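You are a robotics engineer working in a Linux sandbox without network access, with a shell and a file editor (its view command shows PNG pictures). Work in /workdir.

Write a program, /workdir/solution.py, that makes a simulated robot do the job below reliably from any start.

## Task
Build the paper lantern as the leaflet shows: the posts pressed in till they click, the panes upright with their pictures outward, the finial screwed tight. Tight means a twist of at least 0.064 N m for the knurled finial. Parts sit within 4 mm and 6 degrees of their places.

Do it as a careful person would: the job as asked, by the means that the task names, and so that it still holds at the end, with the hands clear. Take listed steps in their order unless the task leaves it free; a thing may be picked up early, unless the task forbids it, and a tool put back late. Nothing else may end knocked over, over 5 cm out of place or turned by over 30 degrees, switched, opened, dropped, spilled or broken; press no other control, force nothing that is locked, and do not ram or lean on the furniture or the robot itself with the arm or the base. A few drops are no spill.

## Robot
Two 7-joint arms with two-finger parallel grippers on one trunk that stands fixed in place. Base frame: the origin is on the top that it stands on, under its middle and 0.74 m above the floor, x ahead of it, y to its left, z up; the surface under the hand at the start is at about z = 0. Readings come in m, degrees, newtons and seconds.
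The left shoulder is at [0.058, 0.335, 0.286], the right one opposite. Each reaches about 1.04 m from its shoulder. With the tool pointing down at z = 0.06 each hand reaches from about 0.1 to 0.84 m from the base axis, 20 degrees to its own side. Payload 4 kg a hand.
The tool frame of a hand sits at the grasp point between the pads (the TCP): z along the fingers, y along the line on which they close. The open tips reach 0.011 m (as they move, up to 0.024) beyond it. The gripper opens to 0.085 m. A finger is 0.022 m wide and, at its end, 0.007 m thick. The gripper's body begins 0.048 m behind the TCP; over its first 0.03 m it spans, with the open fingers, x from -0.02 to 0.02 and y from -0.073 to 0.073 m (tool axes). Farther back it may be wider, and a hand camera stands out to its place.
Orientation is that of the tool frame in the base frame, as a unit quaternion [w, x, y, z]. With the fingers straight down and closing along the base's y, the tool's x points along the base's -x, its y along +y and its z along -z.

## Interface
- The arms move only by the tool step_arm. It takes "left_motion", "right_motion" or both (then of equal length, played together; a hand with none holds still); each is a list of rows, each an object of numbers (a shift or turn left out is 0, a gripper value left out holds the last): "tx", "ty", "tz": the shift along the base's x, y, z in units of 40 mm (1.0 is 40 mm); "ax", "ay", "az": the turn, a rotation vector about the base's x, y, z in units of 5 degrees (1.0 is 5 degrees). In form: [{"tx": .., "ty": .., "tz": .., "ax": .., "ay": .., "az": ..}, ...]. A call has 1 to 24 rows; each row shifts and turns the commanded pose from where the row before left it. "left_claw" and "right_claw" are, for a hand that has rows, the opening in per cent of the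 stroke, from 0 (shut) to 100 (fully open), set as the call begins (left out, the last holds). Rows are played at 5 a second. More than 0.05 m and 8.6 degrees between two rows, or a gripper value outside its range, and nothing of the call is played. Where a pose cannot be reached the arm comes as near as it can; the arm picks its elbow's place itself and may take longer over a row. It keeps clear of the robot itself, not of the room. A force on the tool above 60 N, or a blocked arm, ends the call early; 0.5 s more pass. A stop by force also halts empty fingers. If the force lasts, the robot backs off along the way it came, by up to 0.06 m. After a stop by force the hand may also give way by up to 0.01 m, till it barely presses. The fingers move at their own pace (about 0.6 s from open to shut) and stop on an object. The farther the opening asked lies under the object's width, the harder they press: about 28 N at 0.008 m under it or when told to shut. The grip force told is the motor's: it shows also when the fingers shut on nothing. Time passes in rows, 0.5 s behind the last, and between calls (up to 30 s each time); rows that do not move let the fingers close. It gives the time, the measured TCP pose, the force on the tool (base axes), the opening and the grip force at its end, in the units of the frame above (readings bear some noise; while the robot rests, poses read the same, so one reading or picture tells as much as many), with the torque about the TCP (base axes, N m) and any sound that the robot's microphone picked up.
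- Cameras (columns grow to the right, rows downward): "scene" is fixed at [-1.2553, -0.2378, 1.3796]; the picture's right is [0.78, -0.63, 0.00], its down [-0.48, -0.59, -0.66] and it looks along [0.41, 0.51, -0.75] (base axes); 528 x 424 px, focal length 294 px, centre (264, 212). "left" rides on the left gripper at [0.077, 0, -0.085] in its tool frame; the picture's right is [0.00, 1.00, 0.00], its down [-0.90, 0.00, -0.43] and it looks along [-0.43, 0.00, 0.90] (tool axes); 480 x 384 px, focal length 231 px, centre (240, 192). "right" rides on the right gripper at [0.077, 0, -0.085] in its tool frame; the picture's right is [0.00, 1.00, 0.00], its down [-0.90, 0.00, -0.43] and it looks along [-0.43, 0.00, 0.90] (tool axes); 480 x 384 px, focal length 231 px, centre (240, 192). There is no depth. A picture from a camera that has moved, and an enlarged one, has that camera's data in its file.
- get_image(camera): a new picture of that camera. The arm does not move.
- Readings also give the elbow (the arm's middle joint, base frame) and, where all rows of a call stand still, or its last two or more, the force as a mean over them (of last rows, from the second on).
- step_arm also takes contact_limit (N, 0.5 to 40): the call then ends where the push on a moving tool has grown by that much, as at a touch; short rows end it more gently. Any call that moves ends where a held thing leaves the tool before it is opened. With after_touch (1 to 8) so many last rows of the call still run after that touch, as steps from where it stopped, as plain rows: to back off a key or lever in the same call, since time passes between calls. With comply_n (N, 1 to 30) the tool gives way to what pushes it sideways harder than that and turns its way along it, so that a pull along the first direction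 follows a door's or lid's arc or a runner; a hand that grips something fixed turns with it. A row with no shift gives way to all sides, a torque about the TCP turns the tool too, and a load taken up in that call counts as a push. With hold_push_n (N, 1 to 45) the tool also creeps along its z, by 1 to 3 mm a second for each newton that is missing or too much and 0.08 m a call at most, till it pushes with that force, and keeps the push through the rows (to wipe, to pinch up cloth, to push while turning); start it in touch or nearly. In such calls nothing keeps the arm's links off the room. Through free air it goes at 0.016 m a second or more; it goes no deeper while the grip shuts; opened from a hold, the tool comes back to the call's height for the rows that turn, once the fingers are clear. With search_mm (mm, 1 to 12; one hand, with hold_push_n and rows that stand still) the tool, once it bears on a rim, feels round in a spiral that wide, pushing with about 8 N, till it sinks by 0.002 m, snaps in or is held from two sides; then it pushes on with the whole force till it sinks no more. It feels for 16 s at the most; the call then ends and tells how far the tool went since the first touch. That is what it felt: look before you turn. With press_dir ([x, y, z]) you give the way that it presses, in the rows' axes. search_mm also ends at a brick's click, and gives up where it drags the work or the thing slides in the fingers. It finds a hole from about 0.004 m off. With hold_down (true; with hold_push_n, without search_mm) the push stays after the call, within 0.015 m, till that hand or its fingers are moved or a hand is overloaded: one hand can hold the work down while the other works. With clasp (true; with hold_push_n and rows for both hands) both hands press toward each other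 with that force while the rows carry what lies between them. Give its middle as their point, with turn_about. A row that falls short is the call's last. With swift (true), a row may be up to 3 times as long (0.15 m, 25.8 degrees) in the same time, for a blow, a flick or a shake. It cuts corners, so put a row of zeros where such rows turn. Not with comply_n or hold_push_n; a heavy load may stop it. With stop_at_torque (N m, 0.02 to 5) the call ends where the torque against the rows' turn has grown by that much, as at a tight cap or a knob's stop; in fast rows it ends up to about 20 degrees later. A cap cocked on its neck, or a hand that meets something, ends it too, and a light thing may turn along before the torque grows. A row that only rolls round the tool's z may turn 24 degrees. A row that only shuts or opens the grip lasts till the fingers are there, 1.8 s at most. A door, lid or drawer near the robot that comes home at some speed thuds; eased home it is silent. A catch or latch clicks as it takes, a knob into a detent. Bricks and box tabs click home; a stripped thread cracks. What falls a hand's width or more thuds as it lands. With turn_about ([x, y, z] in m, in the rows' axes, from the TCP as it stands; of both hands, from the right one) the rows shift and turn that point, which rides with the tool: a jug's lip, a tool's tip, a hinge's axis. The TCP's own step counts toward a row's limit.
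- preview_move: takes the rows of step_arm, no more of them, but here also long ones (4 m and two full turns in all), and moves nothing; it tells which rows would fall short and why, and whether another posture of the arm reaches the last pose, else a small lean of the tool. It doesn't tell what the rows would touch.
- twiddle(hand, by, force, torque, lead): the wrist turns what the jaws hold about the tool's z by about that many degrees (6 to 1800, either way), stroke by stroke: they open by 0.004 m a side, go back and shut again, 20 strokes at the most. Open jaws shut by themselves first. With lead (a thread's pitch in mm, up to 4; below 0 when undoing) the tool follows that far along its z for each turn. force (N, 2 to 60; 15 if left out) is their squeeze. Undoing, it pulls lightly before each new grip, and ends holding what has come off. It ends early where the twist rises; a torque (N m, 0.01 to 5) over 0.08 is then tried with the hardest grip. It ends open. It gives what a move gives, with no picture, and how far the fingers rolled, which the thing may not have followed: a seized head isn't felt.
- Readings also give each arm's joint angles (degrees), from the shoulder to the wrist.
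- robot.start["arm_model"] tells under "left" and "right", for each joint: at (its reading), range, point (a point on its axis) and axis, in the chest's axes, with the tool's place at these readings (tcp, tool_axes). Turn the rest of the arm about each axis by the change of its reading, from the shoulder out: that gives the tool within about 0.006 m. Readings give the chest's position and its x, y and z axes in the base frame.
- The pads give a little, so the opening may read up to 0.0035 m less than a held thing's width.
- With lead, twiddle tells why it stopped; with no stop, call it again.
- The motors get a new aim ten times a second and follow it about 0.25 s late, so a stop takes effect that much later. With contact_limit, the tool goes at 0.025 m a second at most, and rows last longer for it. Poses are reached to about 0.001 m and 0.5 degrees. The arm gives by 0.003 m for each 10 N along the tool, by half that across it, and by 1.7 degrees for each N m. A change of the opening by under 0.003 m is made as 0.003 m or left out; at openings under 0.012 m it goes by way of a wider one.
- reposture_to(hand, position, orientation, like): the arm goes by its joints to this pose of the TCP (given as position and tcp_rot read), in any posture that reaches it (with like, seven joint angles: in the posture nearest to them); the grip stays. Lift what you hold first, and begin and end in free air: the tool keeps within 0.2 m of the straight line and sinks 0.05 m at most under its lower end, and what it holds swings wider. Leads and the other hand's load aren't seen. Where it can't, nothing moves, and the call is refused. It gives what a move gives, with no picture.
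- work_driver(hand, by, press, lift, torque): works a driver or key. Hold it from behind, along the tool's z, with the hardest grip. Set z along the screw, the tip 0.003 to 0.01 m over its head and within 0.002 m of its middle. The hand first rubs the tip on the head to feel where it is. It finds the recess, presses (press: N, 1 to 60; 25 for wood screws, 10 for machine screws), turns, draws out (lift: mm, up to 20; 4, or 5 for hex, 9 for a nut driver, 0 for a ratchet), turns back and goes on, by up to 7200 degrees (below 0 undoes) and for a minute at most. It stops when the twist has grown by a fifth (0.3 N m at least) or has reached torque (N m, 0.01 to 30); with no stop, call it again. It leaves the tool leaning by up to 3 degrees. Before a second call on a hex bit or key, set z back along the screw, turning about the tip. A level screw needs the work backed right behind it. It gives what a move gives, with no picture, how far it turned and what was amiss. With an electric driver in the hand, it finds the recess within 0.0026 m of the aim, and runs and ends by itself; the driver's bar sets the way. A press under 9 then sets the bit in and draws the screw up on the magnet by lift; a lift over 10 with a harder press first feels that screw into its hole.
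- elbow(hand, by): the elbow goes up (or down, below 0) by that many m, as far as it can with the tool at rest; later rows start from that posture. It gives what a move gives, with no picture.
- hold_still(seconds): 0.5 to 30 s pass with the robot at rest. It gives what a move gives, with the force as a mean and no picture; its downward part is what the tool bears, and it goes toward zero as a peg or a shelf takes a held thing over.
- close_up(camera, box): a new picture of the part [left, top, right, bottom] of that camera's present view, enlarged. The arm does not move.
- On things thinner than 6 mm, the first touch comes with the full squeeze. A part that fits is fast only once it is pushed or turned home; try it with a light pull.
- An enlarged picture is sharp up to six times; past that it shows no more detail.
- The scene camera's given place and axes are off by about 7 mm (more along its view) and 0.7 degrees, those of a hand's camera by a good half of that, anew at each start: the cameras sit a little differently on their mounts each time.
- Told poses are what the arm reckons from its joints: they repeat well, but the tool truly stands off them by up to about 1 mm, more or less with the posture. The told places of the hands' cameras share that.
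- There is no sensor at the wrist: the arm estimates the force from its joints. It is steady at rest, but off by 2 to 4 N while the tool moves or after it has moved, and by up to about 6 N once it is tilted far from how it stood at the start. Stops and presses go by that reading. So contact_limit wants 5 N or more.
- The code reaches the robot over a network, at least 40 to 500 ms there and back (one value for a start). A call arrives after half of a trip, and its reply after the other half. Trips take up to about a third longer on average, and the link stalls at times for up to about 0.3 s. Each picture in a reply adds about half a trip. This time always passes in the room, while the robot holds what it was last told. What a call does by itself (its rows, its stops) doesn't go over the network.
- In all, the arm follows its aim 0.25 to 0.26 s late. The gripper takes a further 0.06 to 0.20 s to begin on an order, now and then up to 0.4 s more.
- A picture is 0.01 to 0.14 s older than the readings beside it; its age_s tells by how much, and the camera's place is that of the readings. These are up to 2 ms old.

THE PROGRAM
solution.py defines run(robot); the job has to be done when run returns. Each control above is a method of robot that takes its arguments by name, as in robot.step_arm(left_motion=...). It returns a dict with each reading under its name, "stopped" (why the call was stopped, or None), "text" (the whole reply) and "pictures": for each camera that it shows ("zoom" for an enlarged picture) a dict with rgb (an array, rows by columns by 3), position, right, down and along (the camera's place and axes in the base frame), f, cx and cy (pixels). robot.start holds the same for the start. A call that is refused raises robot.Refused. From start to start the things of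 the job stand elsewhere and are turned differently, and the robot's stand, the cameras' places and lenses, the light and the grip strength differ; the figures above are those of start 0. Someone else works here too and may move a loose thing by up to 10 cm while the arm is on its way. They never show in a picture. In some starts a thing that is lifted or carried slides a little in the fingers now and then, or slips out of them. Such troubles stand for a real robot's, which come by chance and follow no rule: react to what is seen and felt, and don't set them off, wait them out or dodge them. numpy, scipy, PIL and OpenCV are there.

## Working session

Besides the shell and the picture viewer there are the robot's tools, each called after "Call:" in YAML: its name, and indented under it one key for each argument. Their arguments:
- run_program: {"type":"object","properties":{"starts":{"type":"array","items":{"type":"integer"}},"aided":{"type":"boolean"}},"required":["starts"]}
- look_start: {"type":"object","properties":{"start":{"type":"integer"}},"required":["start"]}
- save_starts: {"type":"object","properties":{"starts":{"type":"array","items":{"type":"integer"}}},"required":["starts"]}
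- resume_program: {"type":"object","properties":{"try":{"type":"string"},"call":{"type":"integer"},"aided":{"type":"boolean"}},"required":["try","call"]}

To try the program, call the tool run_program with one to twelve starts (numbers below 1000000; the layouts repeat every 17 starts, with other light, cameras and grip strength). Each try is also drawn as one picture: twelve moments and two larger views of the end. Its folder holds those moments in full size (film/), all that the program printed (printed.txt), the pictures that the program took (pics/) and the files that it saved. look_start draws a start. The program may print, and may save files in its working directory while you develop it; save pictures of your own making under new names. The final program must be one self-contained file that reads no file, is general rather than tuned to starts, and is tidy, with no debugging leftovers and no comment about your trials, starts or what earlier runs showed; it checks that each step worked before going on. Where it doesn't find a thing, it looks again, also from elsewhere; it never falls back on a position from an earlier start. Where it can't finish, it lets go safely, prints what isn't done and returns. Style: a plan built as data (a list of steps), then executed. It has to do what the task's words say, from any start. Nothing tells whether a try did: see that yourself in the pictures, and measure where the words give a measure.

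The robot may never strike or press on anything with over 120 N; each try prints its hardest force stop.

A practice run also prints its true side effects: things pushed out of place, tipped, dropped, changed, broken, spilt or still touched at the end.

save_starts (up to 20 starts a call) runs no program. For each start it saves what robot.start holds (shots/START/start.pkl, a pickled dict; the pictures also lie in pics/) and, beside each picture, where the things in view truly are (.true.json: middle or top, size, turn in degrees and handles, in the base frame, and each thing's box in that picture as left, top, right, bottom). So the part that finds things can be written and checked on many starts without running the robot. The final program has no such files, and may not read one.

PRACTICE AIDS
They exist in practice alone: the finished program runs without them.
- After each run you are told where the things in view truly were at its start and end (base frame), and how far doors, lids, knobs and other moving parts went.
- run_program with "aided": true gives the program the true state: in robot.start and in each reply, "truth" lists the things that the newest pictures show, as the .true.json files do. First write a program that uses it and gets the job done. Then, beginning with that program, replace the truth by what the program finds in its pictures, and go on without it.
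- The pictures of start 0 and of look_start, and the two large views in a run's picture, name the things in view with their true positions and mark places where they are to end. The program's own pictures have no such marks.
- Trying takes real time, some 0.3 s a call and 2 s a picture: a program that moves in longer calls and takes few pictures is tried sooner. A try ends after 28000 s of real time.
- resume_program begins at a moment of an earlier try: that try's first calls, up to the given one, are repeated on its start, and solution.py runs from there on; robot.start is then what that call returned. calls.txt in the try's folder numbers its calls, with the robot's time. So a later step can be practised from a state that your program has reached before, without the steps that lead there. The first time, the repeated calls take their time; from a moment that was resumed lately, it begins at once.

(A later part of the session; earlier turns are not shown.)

```bash
cd /workdir && cat src/20_sight.py
```

```text
# ---------------------------------------------------------------- pictures

# Ranges of hue (degrees; red is 0, yellow -75), saturation and lightness (logarithmic; the
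# table's lightness is 0), after the table's own colour has corrected the camera's cast.
PAINTS = {
    "table": ((125, 160), (0.15, 0.36), (-0.8, 0.5)),
    "brown": ((-50, -8), (0.09, 0.5), (-1.8, 0.45)),
    "dark wood": ((-60, 0), (0.06, 0.8), (-3.0, 0.25)),
    "light wood": ((-88, -49), (0.18, 0.6), (-0.7, 0.9)),
    "orange": ((-60, -28), (0.38, 1.1), (-1.0, 0.7)),
    "wood": ((-85, -5), (0.08, 1.1), (-3.0, 0.9)),
    "brass": ((-105, -58), (0.16, 2.5), (-3.0, 0.9)),
    "yellow": ((-95, -60), (0.52, 2.5), (-1.5, 0.9)),
    "red": ((-22, 16), (0.42, 2.0), (-1.6, 0.3)),
    "green": ((-175, -112), (0.18, 1.5), (-1.7, 0.4)),
    "blue": ((88, 124), (0.27, 1.5), (-1.7, 0.2)),
    "white": ((-360, 360), (-1, 0.13), (0.22, 2.0)),
    "paper": ((-360, 360), (-1, 0.15), (-0.45, 2.0)),
}
PANE_PAINTS = {"house": "yellow", "moon": "blue", "tree": "green", "star": "red"}
TABLE_CHROMA = np.array([-0.19, 0.14])
CLIPPED = 249


def told_camera(picture):
    """The camera's pose as the robot reckons it: x right, y down, z along the view."""
    pose = shift(*picture["position"])
    axes = np.column_stack([picture["right"], picture["down"], picture["along"]])
    pose[:3, :3] = Rotation.from_matrix(axes).as_matrix()
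    return pose


def tint(rgb, expected):
    """Red and blue against green, and lightness, all as logarithms.

    An overexposed channel is taken to be as bright as suits the expected red and blue.
    """
    logs, ideal = np.log(rgb + 8.0), np.array([expected[0], 0.0, expected[1]], np.float32)
    clipped = rgb > CLIPPED
    clipped &= ~clipped.all(axis=-1, keepdims=True)
    logs = np.where(clipped, (logs - ideal).max(axis=-1, keepdims=True) + ideal, logs)
    red, green, blue = np.moveaxis(logs, -1, 0)
    return np.stack([red - green, blue - green, (red + green + blue) / 3], axis=-1)


def within(value, limits, softness):
    return expit((value - limits[0]) / softness) * expit((limits[1] - value) / softness)


class View(Frame):
    """A picture with the pose of its camera and the parts of the robot that are in the way."""

    def __init__(self, picture, lens, robot_parts, table_tint=None):
        super().__init__(told_camera(picture))
        self.lens, self.robot_parts = lens, robot_parts
        self.rgb = picture["rgb"].astype(np.float32)
        self.size = np.array(self.rgb.shape[1::-1])
        self.focal = picture["f"]
        self.centre = np.array([picture["cx"], picture["cy"]]) - 0.5
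        self.table_tint = self.gauge_table(table_tint)
        self.maps = {}

    @property
    def camera(self):
        return self.world @ self.lens.pose

    @property
    def eye(self):
        return self.camera[:3, 3]

    def project(self, points):
        """The pixels and the depths of points."""
        local = apply(inverse(self.camera), points)
        depth = np.maximum(local[..., 2], 1e-3)
        return local[..., :2] / depth[..., None] * self.focal + self.centre, depth

    def rays(self, pixels):
        """The directions of pixels, each of depth 1."""
        flat = (pixels - self.centre) / self.focal
        return np.concatenate([flat, np.ones_like(flat[..., :1])], axis=-1) @ self.camera[:3, :3].T

    def coarse_rays(self, step=4):
        return self.rays(np.dstack(np.meshgrid(*(np.arange(step / 2, n, step) for n in self.size))))

    def shows(self, pixels, border=0):
        return ((pixels >= border) & (pixels <= self.size - 1 - border)).all(axis=-1)

    def gauge_table(self, known):
        """The table's tint: first the commonest bluish one before the robot, later its lightness anew."""
        tints = tint(cv2.blur(self.rgb, (3, 3))[2::4, 2::4], TABLE_CHROMA).reshape(-1, 3)
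        if known is None:
            rays = self.coarse_rays().reshape(-1, 3)
            ground = self.eye + rays * self.eye[2] / np.maximum(-rays[:, 2:], 1e-6)
            ours = np.linalg.norm(ground - WORK_CENTRE, axis=1) < 0.42
            bluish = tints[ours & (tints[:, 2] > 3.6) & (tints[:, 1] > tints[:, 0] + 0.05)]
            counts, *edges = np.histogram2d(bluish[:, 0], bluish[:, 1], 60, [[-0.6, 0.6]] * 2)
            peak = np.unravel_index(cv2.GaussianBlur(counts, (3, 3), 0).argmax(), counts.shape)
            chroma = [edges[0][peak[0]] + 0.01, edges[1][peak[1]] + 0.01]
            known = np.array([*chroma, np.median(bluish[:, 2])])
        alike = tints[(np.abs(tints - known) < [0.05, 0.05, 0.6]).all(axis=1)]
        if len(alike) < 0.08 * len(tints):
            return known
        return np.array([*known[:2], np.percentile(alike[:, 2], 60)])

    def likeness(self, rgb, paint):
        """From 0 to 1, how well colours match a paint."""
        hues, saturations, lights = PAINTS[paint]
        cast, hue = self.table_tint - [*TABLE_CHROMA, 0], math.radians(np.mean(hues))
        typical = np.clip(1.7 * saturations[0], 0, None) * np.array([math.cos(hue), math.sin(hue)])
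        red, blue, light = np.moveaxis(tint(rgb, typical + cast[:2]) - cast, -1, 0)
        match = (within(np.degrees(np.arctan2(blue, red)), hues, 2.5)
                 * within(np.hypot(red, blue), saturations, 0.018) * within(light, lights, 0.05))
        glaring = self.table_tint[2] > math.log(170)
        if paint in ("white", "paper") or (paint == "light wood" and glaring):
            match = np.maximum(match, expit((rgb.min(axis=-1) - 232) / 4))
        return match

    def map(self, paint):
        if paint not in self.maps:
            smooth = cv2.GaussianBlur(self.rgb, (0, 0), 0.6)
            self.maps[paint] = self.likeness(smooth, paint).astype(np.float32)
        return self.maps[paint]

    def depth_map(self, things):
        """How far the view is free of the robot and the things, at a quarter of the size."""
        if "robot" not in self.maps:
            rays = self.coarse_rays()
            self.maps["robot"] = np.min([p.entry(self.eye, rays) for p in self.robot_parts], axis=0)
        depths = [thing.entry(self.eye, self.coarse_rays()) for thing in things]
        nearest = np.min(depths + [self.maps["robot"]], axis=0)
        return cv2.erode(np.minimum(nearest, 9.0).astype(np.float32), np.ones((2, 2), np.uint8))


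def sample(image, pixels):
    """The image between its pixels; pixels is a table of (column, row) pairs."""
    return cv2.remap(image, pixels.astype(np.float32), None, cv2.INTER_LINEAR,
                     borderMode=cv2.BORDER_REPLICATE)


def evidence(views, depths, paint, points):
    """How much a table of points shows the paint in the views, and whether any view sees them."""
    total, seen = np.zeros(points.shape[:-1]), np.zeros(points.shape[:-1])
    for view, free in zip(views, depths):
        pixels, depth = view.project(points)
        visible = view.shows(pixels) & (sample(free, (pixels - 2) / 4) > depth - 4 * MM)
        total += visible * sample(view.map(paint), pixels)
        seen += visible
    return total / np.maximum(seen, 1), np.minimum(seen, 1)


def coverage(view, points, paint, others):
    """The share of the visible points that show a paint, and the share that is visible.

    Without a paint, those points count that stand out as much paler than the rest.
    """
    pixels, depth = view.project(points)
    visible = view.shows(pixels)
    for thing in view.robot_parts + list(others):
        visible &= thing.entry(view.eye, view.rays(pixels)) > depth - 1 * MM
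    if not visible.any():
        return 0.0, 0.0
    if paint:
        return sample(view.map(paint), pixels[None, visible]).mean(), visible.mean()
    paleness = sample(view.rgb, pixels[None, visible]).min(axis=-1)
    return np.mean(paleness > 1.6 * np.percentile(paleness, 20) + 15), visible.mean()


def face_shares(thing, paint, views, others):
    """For each view the coverage of a thing's upper middle, and a weight signed by the side seen."""
    grid = itertools.product([0], np.linspace(-0.7, 0.7, 9), np.linspace(0.35, 0.9, 9))
    points = apply(thing.world, np.array(list(grid)) * thing.corners.max(0))
    others = [other for other in others if other is not thing]
    shares, visible = np.transpose([coverage(view, points, paint, others) for view in views])
    frontal = np.array([unit(view.eye - thing.middle) @ thing.world[:3, 0] for view in views])
    return shares, visible * (frontal ** 3 if thing.paint in PANE_PAINTS.values() else 1.0)


def search(views, thing, rest, centre, radius, others):
    """The best place, by colour, for a thing that rests in a given way; and its score up to 1.

    The thing is cut into a few level slices. Within a slice the views should agree on its
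    paint, and around it on another one, best on the table's.
    """
    body = [solid for solid in thing.solids if solid.paint == thing.paint]
    corners = apply(rest, np.vstack([solid.corners for solid in body]))
    span = np.linalg.norm(corners[:, :2], axis=1).max()
    step = float(np.clip(span / 22, 2 * MM, 8 * MM))

    def plane(half):
        count = math.ceil(half / step)
        return np.dstack(np.meshgrid(*[np.arange(-count, count + 1) * step] * 2, [0.0]))

    grid, patch = plane(radius + span) + centre * [1, 1, 0], plane(span + 5 * step)

    def cut(z, yaw):
        local = apply(inverse(turn(z=yaw) @ rest), patch + z * UP)
        return np.float32(np.min([solid.distance(local) for solid in body], axis=0) < 0.3 * step)

    low, high = corners[:, 2].min(), corners[:, 2].max()
    areas = {z: cut(z, 10).sum() for z in low + (high - low) * np.array([0.1, 0.5, 0.9])}
    depths = [view.depth_map(others) for view in views]
    bare = 0.6 if apply(rest, thing.corners)[:, 2].min() < 3 * MM else 0.0
    slices = {}
    for z in (z for z in areas if areas[z] > 0.8 * max(areas.values())):
        paint, seen = evidence(views, depths, thing.paint, grid + z * UP)
        table, _ = evidence(views, depths, "table", grid + z * UP)
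        slices[z] = np.float32(paint ** 2), np.float32(np.maximum(paint ** 2, bare * (0.7 + 0.3 * seen - table) ** 2))
    near = np.linalg.norm(grid[..., :2] - centre[:2], axis=-1) <= radius
    period = thing.period if rest[2, 2] > 0.9 else 360.0
    best = (None, -1.0)
    for yaw in np.arange(0, period, np.clip(math.degrees(1.5 * step / span), 3, 15)):
        score = 0.0
        for z, (inner, outer) in slices.items():
            inside = cut(z, yaw)
            away = cv2.distanceTransform(np.uint8(1 - inside), cv2.DIST_L2, 3)
            around = np.float32((away > 1.5) & (away < 4.5))
            score = (score + cv2.filter2D(inner, -1, inside / inside.sum())
                     - cv2.filter2D(outer, -1, around / around.sum()))
        score = np.where(near, score / len(slices), -1.0)
        peak = np.unravel_index(score.argmax(), score.shape)
        if score[peak] > best[1]:
            best = shift(*grid[peak]) @ turn(z=yaw) @ rest, float(score[peak])
    return best


def novelty(view, things):
    """From 0 to 1, how unlike each pixel is to the rest of the known surface that it should show."""
    rays = view.coarse_rays(3)
    depth = view.eye[2] / np.maximum(-rays[..., 2], 1e-6)
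    surfaces = np.zeros(depth.shape, np.float32)
    solids = [placed(solid, thing.world) for thing in things for solid in thing.solids + thing.marks]
    for index, solid in enumerate(solids, 1):
        entry = solid.entry(view.eye, rays)
        nearer = entry < depth
        depth[nearer] = entry[nearer]
        top = view.eye[2] + entry[nearer] * rays[nearer, 2] > solid.corners[:, 2].max() - 0.1 * MM
        surfaces[nearer] = 2 * index + top
    surfaces = cv2.resize(surfaces, tuple(view.size), interpolation=cv2.INTER_NEAREST)
    tints = tint(cv2.GaussianBlur(view.rgb, (0, 0), 0.6), (0.0, 0.0))
    result = 1 - view.map("table")
    for surface in np.unique(surfaces[surfaces > 0]):
        colours = tints[surfaces == surface]
        away = (colours - np.median(colours, axis=0)) / [0.2, 0.25, 0.6]
        result[surfaces == surface] = 1 - np.exp(-(away ** 2).sum(axis=1))
    return result


class Stray:
    """The search, near a point, for a part that may lie in any attitude on any of the known things."""

    def __init__(self, views, part, centre, radius, others, allowed):
        self.part, self.chance = part, np.random.default_rng(0)
        self.step = max(radius / 55, 1.5 * MM)
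        ticks = np.arange(-radius, radius, self.step)
        ground = np.stack(np.meshgrid(ticks + centre[0], ticks + centre[1], [0.0], indexing="ij"), axis=-1)
        self.origin, sky = ground[0, 0, 0], centre + 100 * UP
        depths = [np.minimum(thing.entry(sky, ground[:, :, 0] - sky), 1) for thing in others]
        self.floor = cv2.erode(sky[2] * (1 - np.min(depths, axis=0)), np.ones((3, 3)))
        grid = ground + np.arange(0, 0.2, self.step)[:, None] * UP
        free = allowed(ground[:, :, 0])[..., None] & (grid[..., 2] > self.floor[..., None] - 2 * self.step)
        self.volumes = self.carve(views, grid, free, others)
        self.dots = np.vstack([solid.dots(8 * MM) for solid in part.solids]) - part.centre
        self.dots = self.chance.permutation(self.dots)[:160]
        self.probes = {paint: self.probe(paint) for paint in self.volumes}

    def carve(self, views, grid, free, others):
        """For each of the part's paints, where in space all views show it as something new."""
        paints = dict.fromkeys(solid.paint for solid in self.part.solids if solid.paint)
        table = grid.reshape(len(grid), -1, 3)
        logs, count = np.zeros((len(paints), *table.shape[:2])), np.zeros(table.shape[:2])
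        for view in views:
            pixels, depth = view.project(table)
            seen = view.shows(pixels) & (sample(view.depth_map(others), (pixels - 2) / 4) > depth - 8 * MM)
            new, count = novelty(view, others), count + seen
            blur = max(0.6, 1.2 * MM * view.focal / np.median(depth))
            for log, paint in zip(logs, paints):
                log += seen * np.log(0.02 + sample(cv2.GaussianBlur(new * view.map(paint), (0, 0), blur), pixels))
        volumes = np.exp((logs + np.log(0.1) * 0.3) / (count + 0.3)) * np.minimum(count / 2, 1) ** 2
        return {paint: gaussian_filter(np.float32(volume.reshape(free.shape) * free), 0.5)
                for paint, volume in zip(paints, volumes)}

    def probe(self, paint):
        """Points within the part's solid of a paint, and points around it."""
        solid = next(solid for solid in self.part.solids if solid.paint == paint)
        middle = (solid.corners.min(0) + solid.corners.max(0)) / 2
        rim = self.chance.permutation(solid.dots(4 * MM))[:40] - middle
        outward = rim / np.abs(rim).max(axis=0)
        inside = rim - np.clip(rim * self.chance.uniform(0.2, 0.7, (len(rim), 1)), -8 * MM, 8 * MM)
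        return np.array([inside, rim + 4 * MM * outward]) + middle - self.part.centre

    def cells(self, places, turns, points):
        """Where points of the part lie in the grid, for many poses; axis first."""
        return ((turns.as_matrix() @ points.T).transpose(1, 0, 2) + (places - self.origin).T[..., None]) / self.step

    def floor_at(self, cells):
        x, y = np.rint(cells[:2]).astype(int).clip(0, len(self.floor) - 1)
        return self.floor[x, y]

    def landed(self, places, turns):
        """The places raised or lowered until the part touches what is under it."""
        cells = self.cells(places, turns, self.dots)
        return places + (self.floor_at(cells) - cells[2] * self.step).max(axis=1)[:, None] * UP

    def scores(self, places, turns):
        """How well the volumes show the part in many poses; lying low counts for a little."""
        total = 2 * (self.floor_at((places - self.origin).T / self.step) - places[:, 2]).clip(-0.03, 0)
        for paint, volume in self.volumes.items():
            inside, around = (map_coordinates(volume, self.cells(places, turns, points), order=1).mean(axis=1)
                              for points in self.probes[paint])
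            total += (inside - 0.5 * around) * (1.0 if paint == self.part.paint else 0.3)
        return total

    def score(self, pose):
        return self.scores(apply(pose, [self.part.centre]), Rotation.from_matrix([pose[:3, :3]]))[0]

    def poses(self, count):
        """The best poses that differ from each other, found by a random search."""
        part, chance, tries = self.part, self.chance, 16000
        weights = np.float64(self.volumes[part.paint]) ** 2 + 1e-12
        cells = chance.choice(weights.size, tries, p=weights.ravel() / weights.sum())
        places = self.origin + self.step * np.transpose(np.unravel_index(cells, weights.shape))
        rests = np.array(part.rests)[chance.integers(len(part.rests), size=tries // 2), :3, :3]
        level = Rotation.from_rotvec(chance.uniform(0, 2 * np.pi, (len(rests), 1)) * UP) * Rotation.from_matrix(rests)
        turns = Rotation.from_quat(np.vstack([level.as_quat(), chance.normal(size=(len(rests), 4))]))
        places = self.landed(places, turns)
        best = np.argsort(-self.scores(places, turns))[:300]
        places, turns = places[best], turns[best]
        scores = self.scores(places, turns)
        for width in np.geomspace(0.2, 0.02, 80):
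            spins = chance.normal(0, width, places.shape)
            spins[:, :2] *= chance.integers(2, size=(len(spins), 1))
            new_turns = Rotation.from_rotvec(spins) * turns
            new_places = self.landed(places + chance.normal(0, width * part.radius / 2, places.shape), new_turns)
            new_scores = self.scores(new_places, new_turns)
            better = (new_scores > scores)[:, None]
            places, scores = np.where(better, new_places, places), np.maximum(new_scores, scores)
            turns = Rotation.from_quat(np.where(better, new_turns.as_quat(), turns.as_quat()))
        ends = self.cells(places, turns, part.radius * np.array([UP, -UP])) * self.step
        poses = []
        while len(poses) < count and scores.max() > 0.02:
            index = scores.argmax()
            spin = turns[int(index)].as_rotvec(degrees=True)
            poses.append(shift(*places[index]) @ turn(*spin) @ shift(*-part.centre))
            scores[np.linalg.norm(ends - ends[:, [index]], axis=0).max(axis=1) < 8 * MM] = 0
        return poses


class Outline:
    """Points on a thing's outline in one view, and the edges that the picture has near them."""

    def __init__(self, view, thing, others, reach):
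        self.view, self.thing = view, thing
        self.points, self.normals, paints = self.trace(others)
        self.count = len(self.points)
        if not self.count:
            return
        self.pixels, depth = view.project(apply(thing.world, self.points))
        self.scale = view.focal / np.median(depth)
        self.stride = max(1.0, reach * self.scale / 30)
        self.half = math.ceil(reach * self.scale / self.stride) + 2
        self.strength, self.offsets = self.scan(paints)

    def trace(self, others):
        """Visible points along the outline, with their outward directions in the picture."""
        view, pose = self.view, self.thing.world
        found = []
        for solid in self.thing.solids + self.thing.marks:
            ends = solid.outline(apply(inverse(pose), view.eye))
            pixels, depth = view.project(apply(pose, ends))
            run = pixels[:, 1] - pixels[:, 0]
            lengths = np.linalg.norm(run, axis=1) * (depth.min(axis=1) > 0.02)
            spacing = max(2.5, min(lengths.sum(), 1500) / 130)
            along = np.arange(spacing / 2, lengths.sum(), spacing)
            edge = np.searchsorted(np.cumsum(lengths), along)
            share = 1 - (np.cumsum(lengths)[edge] - along) / lengths[edge]
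            points = ends[edge, 0] + share[:, None] * (ends[edge, 1] - ends[edge, 0])
            normals = unit(run[edge, ::-1] * [1, -1])
            inward = view.project(apply(pose, solid.corners.mean(0)))[0] - pixels[edge, 0]
            normals *= -np.sign((normals * inward).sum(axis=1, keepdims=True))
            found.append((points, normals, np.full(len(points), solid.paint or "")))
        points, normals, paints = map(np.concatenate, zip(*found))
        pixels, depth = view.project(apply(pose, points))
        keep = view.shows(pixels, 4)
        beside = view.rays(pixels + normals * (0.4 * MM * view.focal / depth)[:, None])
        for other in view.robot_parts + others + [self.thing]:
            keep &= other.entry(view.eye, beside) > depth - 1.5 * MM
        for solid in self.thing.solids:
            behind = solid.entry(apply(inverse(pose), view.eye), beside @ pose[:3, :3]) < np.inf
            keep &= ~(behind & (paints == solid.paint))
        return points[keep], normals[keep], paints[keep]

    def scan(self, paints):
        """Strength and exact offset of the edges across each point, step by step."""
        steps = np.arange(-self.half - 4, self.half + 5) * self.stride
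        line = self.pixels[:, None] + steps[:, None] * self.normals[:, None]
        aside = self.normals[:, None, ::-1] * [1, -1]
        image = cv2.GaussianBlur(self.view.rgb, (0, 0), 0.55 * self.stride)
        colours = np.mean([sample(image, line + k * aside) for k in (-1, 0, 1)], axis=0)
        slope = np.linalg.norm(colours[:, 2:] - colours[:, :-2], axis=-1)
        before, slope, after = slope[:, 2:-4], slope[:, 3:-3], slope[:, 4:-2]
        contrast = slope / (colours[:, 4:-4].mean(axis=-1) + 40)
        strength = contrast ** 2 / (contrast ** 2 + 0.12 ** 2) * (slope >= np.maximum(before, after))
        for paint in set(paints) - {""}:
            like = self.view.likeness(colours[paints == paint], paint)
            inner = np.maximum(like[:, 1:-7], like[:, 2:-6])
            outer = np.minimum(like[:, 7:-1], like[:, 8:])
            strength[paints == paint] *= (0.25 + 0.75 * inner) * (1 - 0.55 * outer)
        strength[paints == ""] *= 0.7
        strength *= self.view.shows(line[:, 4:-4], 2)
        bend = np.maximum(2 * slope - before - after, 1e-6)
        return strength, steps[4:-4] + self.stride * np.clip((after - before) / bend / 2, -0.5, 0.5)

    def motion(self):
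        """How far each point has moved outward since it was traced, in pixels."""
        pixels, _ = self.view.project(apply(self.thing.world, self.points))
        return ((pixels - self.pixels) * self.normals).sum(axis=1)

    def gain(self, motions, slack):
        """The edge strength that each of several motions would come to lie on."""
        width = math.hypot(0.8, slack * self.scale / self.stride)
        kernel = np.exp(-0.5 * (np.arange(-12, 13) / width) ** 2)
        table = np.max([k * np.roll(np.pad(self.strength, ((0, 0), (12, 12))), i - 12, axis=1)
                        for i, k in enumerate(kernel)], axis=0)
        index = np.clip(np.rint(motions / self.stride).astype(int) + self.half + 12, 0, table.shape[1] - 1)
        return table[np.arange(self.count), index].sum(axis=1)

    def match(self, slack):
        """For each point the way to its edge, in pixels, and the trust in that edge."""
        misses = self.offsets - self.motion()[:, None]
        trust = self.strength * np.exp(-0.5 * (misses / math.hypot(0.8, slack * self.scale)) ** 2)
        best = np.arange(self.count), trust.argmax(axis=1)
        return misses[best], trust[best]


class Unknown:
    """A frame whose pose is open by a spread (3 in mm, 3 in degrees) about a pivot.

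    The first, rough search for edges ranges over roam times that spread.
    """

    def __init__(self, frame, spread, pivot=None, roam=1.0):
        self.frame, self.start, self.roam = frame, frame.pose, roam
        self.pivot = shift(*frame.pose[:3, 3]) if pivot is None else pivot
        self.spread = np.array(spread, float)
        self.set(np.zeros(6))

    def set(self, value):
        """Moves the frame; the value counts in spreads."""
        self.value, change = value, value * self.spread
        self.frame.pose = (self.pivot @ shift(*change[:3] * MM) @ turn(*change[3:])
                           @ inverse(self.pivot) @ self.start)

    def slopes(self, outlines):
        """How the outlines' points move with each of the six values."""
        def motion():
            return np.concatenate([outline.motion() for outline in outlines])
        value, now, columns = self.value, motion(), []
        for nudge in np.eye(6) * 0.01:
            self.set(value + nudge)
            columns.append((motion() - now) / 0.01 if nudge @ self.spread else 0 * now)
        self.set(value)
        return np.column_stack(columns)


def scatter(outlines, unknown, slack):
    """Tries many values of an unknown and keeps the one that puts the outlines on most edges."""
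    chance = np.random.default_rng(0)
    slopes = np.split(unknown.slopes(outlines), np.cumsum([o.count for o in outlines])[:-1])
    movers = [(o, s * unknown.roam) for o, s in zip(outlines, slopes) if np.abs(s).max() * unknown.roam > 0.7]
    best = np.zeros(6)
    for width, count in ((1.1, 2500), (0.35, 600), (0.12, 300)) if movers else ():
        tries = best + np.vstack([np.zeros(6), chance.normal(0, width, (count, 6))]) * (unknown.spread > 0)
        gains = sum(o.gain(o.motion() + tries @ s.T, slack) for o, s in movers)
        doubt = ((tries + unknown.value / unknown.roam) ** 2).sum(axis=1) * 0.004 * sum(o.count for o, _ in movers)
        best = tries[(gains - doubt).argmax()]
    unknown.set(unknown.value + best * unknown.roam)


def fit(views, things, unknowns, others=(), reach=6 * MM, slack=0.8 * MM):
    """Adjusts the unknowns until the things' outlines lie on the edges in the views.

    Gives for each thing the share of its visible outline that found an edge.
    """
    def trace(span):
        everything = list(dict.fromkeys([*things, *others]))
        found = [Outline(view, thing, [t for t in everything if t is not thing], span)
                 for view in views for thing in things]
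        return [outline for outline in found if outline.count >= 4]

    outlines = trace(reach)
    for unknown in unknowns if outlines else ():
        scatter(outlines, unknown, slack)
    for slacks in ((1.5 * slack, slack), (slack, slack / 2, slack / 3)):
        outlines = trace(4 * slack)
        if not outlines:
            break
        slopes = np.hstack([unknown.slopes(outlines) for unknown in unknowns])
        variance = np.concatenate([np.full(o.count, max(1.0, o.count / 16) * (0.1 + (0.15 * MM * o.scale) ** 2))
                                   for o in outlines])
        for now in slacks:
            misses, trust = map(np.concatenate, zip(*(outline.match(now) for outline in outlines)))
            weighted = slopes.T * trust / variance
            values = np.concatenate([unknown.value for unknown in unknowns])
            values = values + np.linalg.solve(weighted @ slopes + np.eye(len(values)), weighted @ misses - values)
            for unknown, value in zip(unknowns, values.reshape(-1, 6)):
                unknown.set(value)
    support = {}
    for thing in things:
        trust = np.concatenate([[]] + [o.match(slack / 2)[1] for o in outlines if o.thing is thing])
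        support[thing] = float((trust > 0.2).sum() / (len(trust) + 6))
    return support
```

```bash
cd /workdir && cat src/30_hand.py
```

```text
# ---------------------------------------------------------------- arms

class Hand(Frame):
    """One arm with its gripper and camera; its frame is the tool's."""

    def __init__(self, rig, name):
        super().__init__()
        self.rig, self.name = rig, name
        self.side = 1.0 if name == "left" else -1.0
        start = rig.reply
        model = start["arm_model"][name]
        chest = shift(*start["chest position"])
        chest[:3, :3] = np.transpose(start["chest axes"])
        foot, self.shoulder, _, elbow, _, wrist, _ = apply(chest, model["point"])
        self.upper_arm = np.linalg.norm(elbow - self.shoulder)
        self.forearm = np.linalg.norm(wrist - elbow)
        self.length = np.linalg.norm(apply(chest, model["tcp"]) - wrist)
        self.swivel_sense = np.sign(model["axis"][0][2])
        self.roll_sense = np.sign(np.dot(model["axis"][6], model["tool_axes"][2]))
        self.column = fixed("column", [stack([(0, 48), (335, 48)], sides=16)], shift(*foot[:2]))
        self.parked = fixed("arm", [limb(self.shoulder, self.shoulder + 0.4 * UP, 0.05)])
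        self.read_pose()
        self.resync()
        self.mount = inverse(self.pose) @ told_camera(start["pictures"][name])
        self.lens = Frame(np.eye(4))
        self.table_tint = self.held = None

    def reading(self, key):
        return self.rig.reply[f"{self.name}_{key}"]

    def read_pose(self):
        w, x, y, z = self.reading("tcp_rot")
        self.pose = shift(*self.reading("position"))
        self.pose[:3, :3] = Rotation.from_quat([x, y, z, w]).as_matrix()

    @property
    def opening(self):
        return float(np.clip(self.reading("grip_width"), 0.0, STROKE))

    @property
    def camera(self):
        """The camera's pose in the tool frame, as calibrated."""
        return self.mount @ self.lens.pose

    def posture(self, pose):
        """Reach, wrist bend, last joint's angle and elbow for a tool pose, elbow up."""
        wrist = apply(pose, [0, 0, -self.length])
        reach = np.linalg.norm(wrist - self.shoulder)
        line = unit(wrist - self.shoulder)
        along = (self.upper_arm ** 2 - self.forearm ** 2 + reach ** 2) / (2 * reach)
        out = math.sqrt(max(self.upper_arm ** 2 - along ** 2, 1e-4))
        elbow = self.shoulder + along * line + out * unit(UP - line[2] * line)
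        forearm = unit(wrist - elbow) @ pose[:3, :3]
        roll = -self.roll_sense * azimuth(forearm)
        return reach, angle_between(forearm, UP), roll, elbow

    def strain(self, pose):
        """0 for a comfortable tool pose; over 1 where the joints do not allow it."""
        reach, bend, roll, _ = self.posture(pose)
        return max(0.0, (0.32 - reach) / 0.064, (reach - 0.64) / 0.078, (bend - 90) / 24,
                   (35 - bend) / 23, (abs(roll) - 115) / 55, (0.24 - self.swing(pose)) / 0.1)

    def swing(self, pose):
        """The wrist's distance from the shoulder's upright axis; less where it is behind it."""
        ahead, aside = (apply(pose, [0, 0, -self.length]) - self.shoulder)[:2]
        return math.hypot(max(ahead, 0.0), aside)

    @property
    def twisted(self):
        """Whether the arm has wound itself far out of its upright plane."""
        joints = self.reading("joint angles")
        return abs(joints[2]) > 60 or abs(joints[4]) > 100

    def untwist(self, goal):
        """Goes by the joints to a pose high in the air, with the arm in its upright plane."""
        _, bend, roll, elbow = self.posture(goal)
        wrist = apply(goal, [0, 0, -self.length])
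        like = [self.swivel_sense * azimuth(wrist - self.shoulder), angle_between(elbow - self.shoulder, UP),
                0.0, angle_between(elbow - self.shoulder, wrist - elbow), 0.0, bend, roll]
        x, y, z, w = Rotation.from_matrix(goal[:3, :3]).as_quat().tolist()
        self.rig.call("reposture_to", hand=self.name, position=goal[:3, 3].tolist(), orientation=[w, x, y, z],
                      like=[float(angle) for angle in like])
        self.resync()

    def body(self):
        """The arm and the gripper where they are now."""
        elbow = np.array(self.reading("elbow"))
        wrist, flange = apply(self.pose, [[0, 0, -self.length], [0, 0, -0.2]])
        arm = [limb(self.shoulder, elbow, 0.05), limb(elbow, wrist, 0.048), limb(wrist, flange, 0.046)]
        return [fixed("arm", arm), fixed("gripper", gripper(self.opening), self.pose)]

    def resync(self):
        """Takes the measured pose as the commanded one, after the robot has changed that."""
        self.aim, self.samples = self.pose, 0

    def settle(self):
        """Refines the idea of the commanded pose from a reading in free air."""
        offset, spin = difference(self.aim, self.pose)
        if np.linalg.norm(offset) > 2.2 * MM or np.linalg.norm(spin) > 1.0:
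            self.samples = 0
        self.samples += 1
        gain = max(1.0 / self.samples, 0.2)
        self.aim = moved(self.aim, gain * offset, gain * spin)

    def route(self, goals):
        """Poses along straight legs, each turning the way that the last joint allows."""
        start, roll, poses = self.aim, self.reading("joint angles")[6], []
        for goal in goals:
            offset, _ = difference(start, goal)
            yaw = wrap(azimuth(goal[:3, 1]) - azimuth(start[:3, 1]))
            _, rest = difference(start, moved(goal, spin=(0, 0, -yaw)))
            ways = []
            for swing in (yaw, yaw - math.copysign(360.0, yaw)):
                count = math.ceil(max(np.linalg.norm(offset) / 0.3, 1e-3,
                                      (abs(swing) + np.linalg.norm(rest)) / 45.0))
                leg = [moved(moved(start, offset * k / count, rest * k / count),
                             spin=(0, 0, swing * k / count)) for k in range(1, count + 1)]
                rolls = np.unwrap([roll] + [self.posture(p)[2] for p in [start] + leg], period=360)
                ways.append((max(abs(rolls[-1]), 178.0), abs(swing), rolls[-1], leg))
            _, _, roll, leg = min(ways, key=lambda way: way[:2])
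            poses += leg
            start = goal
        return poses

    def rows(self, poses, step=None):
        """Rows that lead from the commanded pose through the poses."""
        rows = []
        for start, end in zip([self.aim] + poses, poses):
            offset, spin = difference(start, end)
            count = 1
            if step:
                count = math.ceil(max(np.linalg.norm(offset) / step, 1e-3,
                                      np.linalg.norm(spin) / min(8.4, 600 * step)))
            values = [*(offset / 0.04 / count), *(spin / 5.0 / count)]
            rows += [dict(zip(("tx", "ty", "tz", "ax", "ay", "az"), map(float, values)))] * count
        return rows

    def can_follow(self, goals):
        """Asks the robot whether the arm gets through the poses from where it is."""
        try:
            rows = self.rows(self.route(goals))
            text = self.rig.robot.preview_move(**{f"{self.name}_motion": rows})["text"]
        except self.rig.robot.Refused:
            return False
        return "fall short" not in text

    def play(self, rows, opening=None, **options):
        """Plays rows, in as many calls as they need, until one is stopped."""
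        if opening is not None:
            options[f"{self.name}_claw"] = float(np.clip(100.0 * opening / STROKE, 0.0, 100.0))
        for first in range(0, len(rows), 24):
            options[f"{self.name}_motion"] = rows[first:first + 24]
            reply = self.rig.call("step_arm", **options)
            if reply["stopped"]:
                self.resync()
                break
        if self.held and not self.holds(self.held.grasp):
            self.resync()
            raise Trouble(f"the {self.held.name} has left the fingers")
        return reply

    def holds(self, grasp):
        least = max(grasp.width - 5 * MM, 0.4 * grasp.width)
        return least < self.opening < grasp.width + 3 * MM and self.reading("grasp_force") > 2.5

    def move(self, *goals, step=0.048, opening=None):
        """Moves through free air."""
        for way in (goals, goals[-1:]):
            stopped = self.play(self.rows(self.route(way), step) + [STILL], opening)["stopped"]
            distance, angle = gap(goals[-1], self.pose)
            if not stopped and distance < 5 * MM and angle < 3:
                self.aim = goals[-1]
                self.settle()
                return
            self.resync()
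            self.rig.bumps += bool(stopped)
            if stopped or distance > 0.03 or angle > 10:
                break
        raise Trouble(f"the {self.name} hand did not arrive: {stopped or 'out of reach'}")

    def home_in(self, goal, point, tolerance):
        """Corrects the tool's place until a point of the tool frame is where the goal puts it."""
        for _ in range(4):
            miss = apply(goal, point) - apply(self.pose, point)
            if np.linalg.norm(miss * [1, 1, 0.5]) < tolerance:
                break
            self.play(self.rows([moved(self.aim, 0.8 * miss)]) + [STILL])
        self.aim, self.samples = goal, 0

    def feel(self, *goals, step=3 * MM, force=6.0):
        """Moves slowly until the last goal or a touch; tells whether it touched."""
        touched = bool(self.play(self.rows(list(goals), step), contact_limit=force)["stopped"])
        if not touched:
            self.aim = goals[-1]
        return touched

    def press(self, force, rows=[STILL] * 4, **options):
        """Pushes straight down with a force, in newtons, for as long as the rows last."""
        self.play(rows, hold_push_n=force, press_dir=[0.0, 0.0, -1.0], **options)
        self.resync()

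    def set_opening(self, opening):
        self.play([STILL] * 4, opening)

    def look(self, points=None, margin=1.15):
        """A picture: the whole one, or the enlarged part that holds the points."""
        box = None if points is None else self.frame_box(points, margin)
        if box is None:
            picture = self.rig.robot.get_image(camera=self.name)["pictures"][self.name]
        else:
            picture = self.rig.robot.close_up(camera=self.name, box=box)["pictures"]["zoom"]
        self.pose = told_camera(picture) @ inverse(self.mount)
        view = View(picture, self.lens, self.rig.body(), self.table_tint)
        self.table_tint = view.table_tint
        return view

    def frame_box(self, points, margin):
        """The part of the picture that holds the points; None where that is all of it."""
        whole = self.rig.robot.start["pictures"][self.name]
        size = np.array(whole["rgb"].shape[1::-1], float)
        local = apply(inverse(self.pose @ self.camera), points)
        pixels = local[:, :2] / np.maximum(local[:, 2:], 0.02) * whole["f"] + [whole["cx"], whole["cy"]]
        low, high = np.clip(pixels.min(0), 0, size), np.clip(pixels.max(0), 0, size)
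        width = 10 * math.ceil(max(margin * ((high - low) / size).max(), 1 / 6) * size[0] / 10)
        if width >= size[0]:
            return None
        extent = size * width / size[0]
        corner = np.round(np.clip((low + high - extent) / 2, 0, size - extent))
        return [round(v) for v in (*corner, *(corner + extent))]

    def viewpoint(self, target, distance, heading, lean):
        """The tool pose from which the camera sees the target in its middle."""
        axes = pointing_down(heading, lean)
        return shift(*(target - apply(axes @ self.camera, [0, 0, distance]))) @ axes


class Rig:
    """The robot with its latest readings."""

    def __init__(self, robot):
        self.robot, self.reply = robot, robot.start
        self.hands = [Hand(self, "left"), Hand(self, "right")]
        self.stand = [make_mast()] + [hand.column for hand in self.hands]
        self.clicks = self.bumps = 0

    def call(self, tool, **arguments):
        try:
            self.reply = getattr(self.robot, tool)(**arguments)
        except self.robot.Refused as refusal:
            raise Trouble(f"{tool} was refused: {refusal}") from refusal
        for hand in self.hands:
            hand.read_pose()
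        heard = " ".join(line for line in self.reply["text"].splitlines() if "heard" in line)
        self.clicks += "snap" in heard or "click" in heard
        return self.reply

    def other(self, hand):
        return self.hands[hand is self.hands[0]]

    def body(self):
        return self.stand + [thing for hand in self.hands for thing in hand.body()]
```

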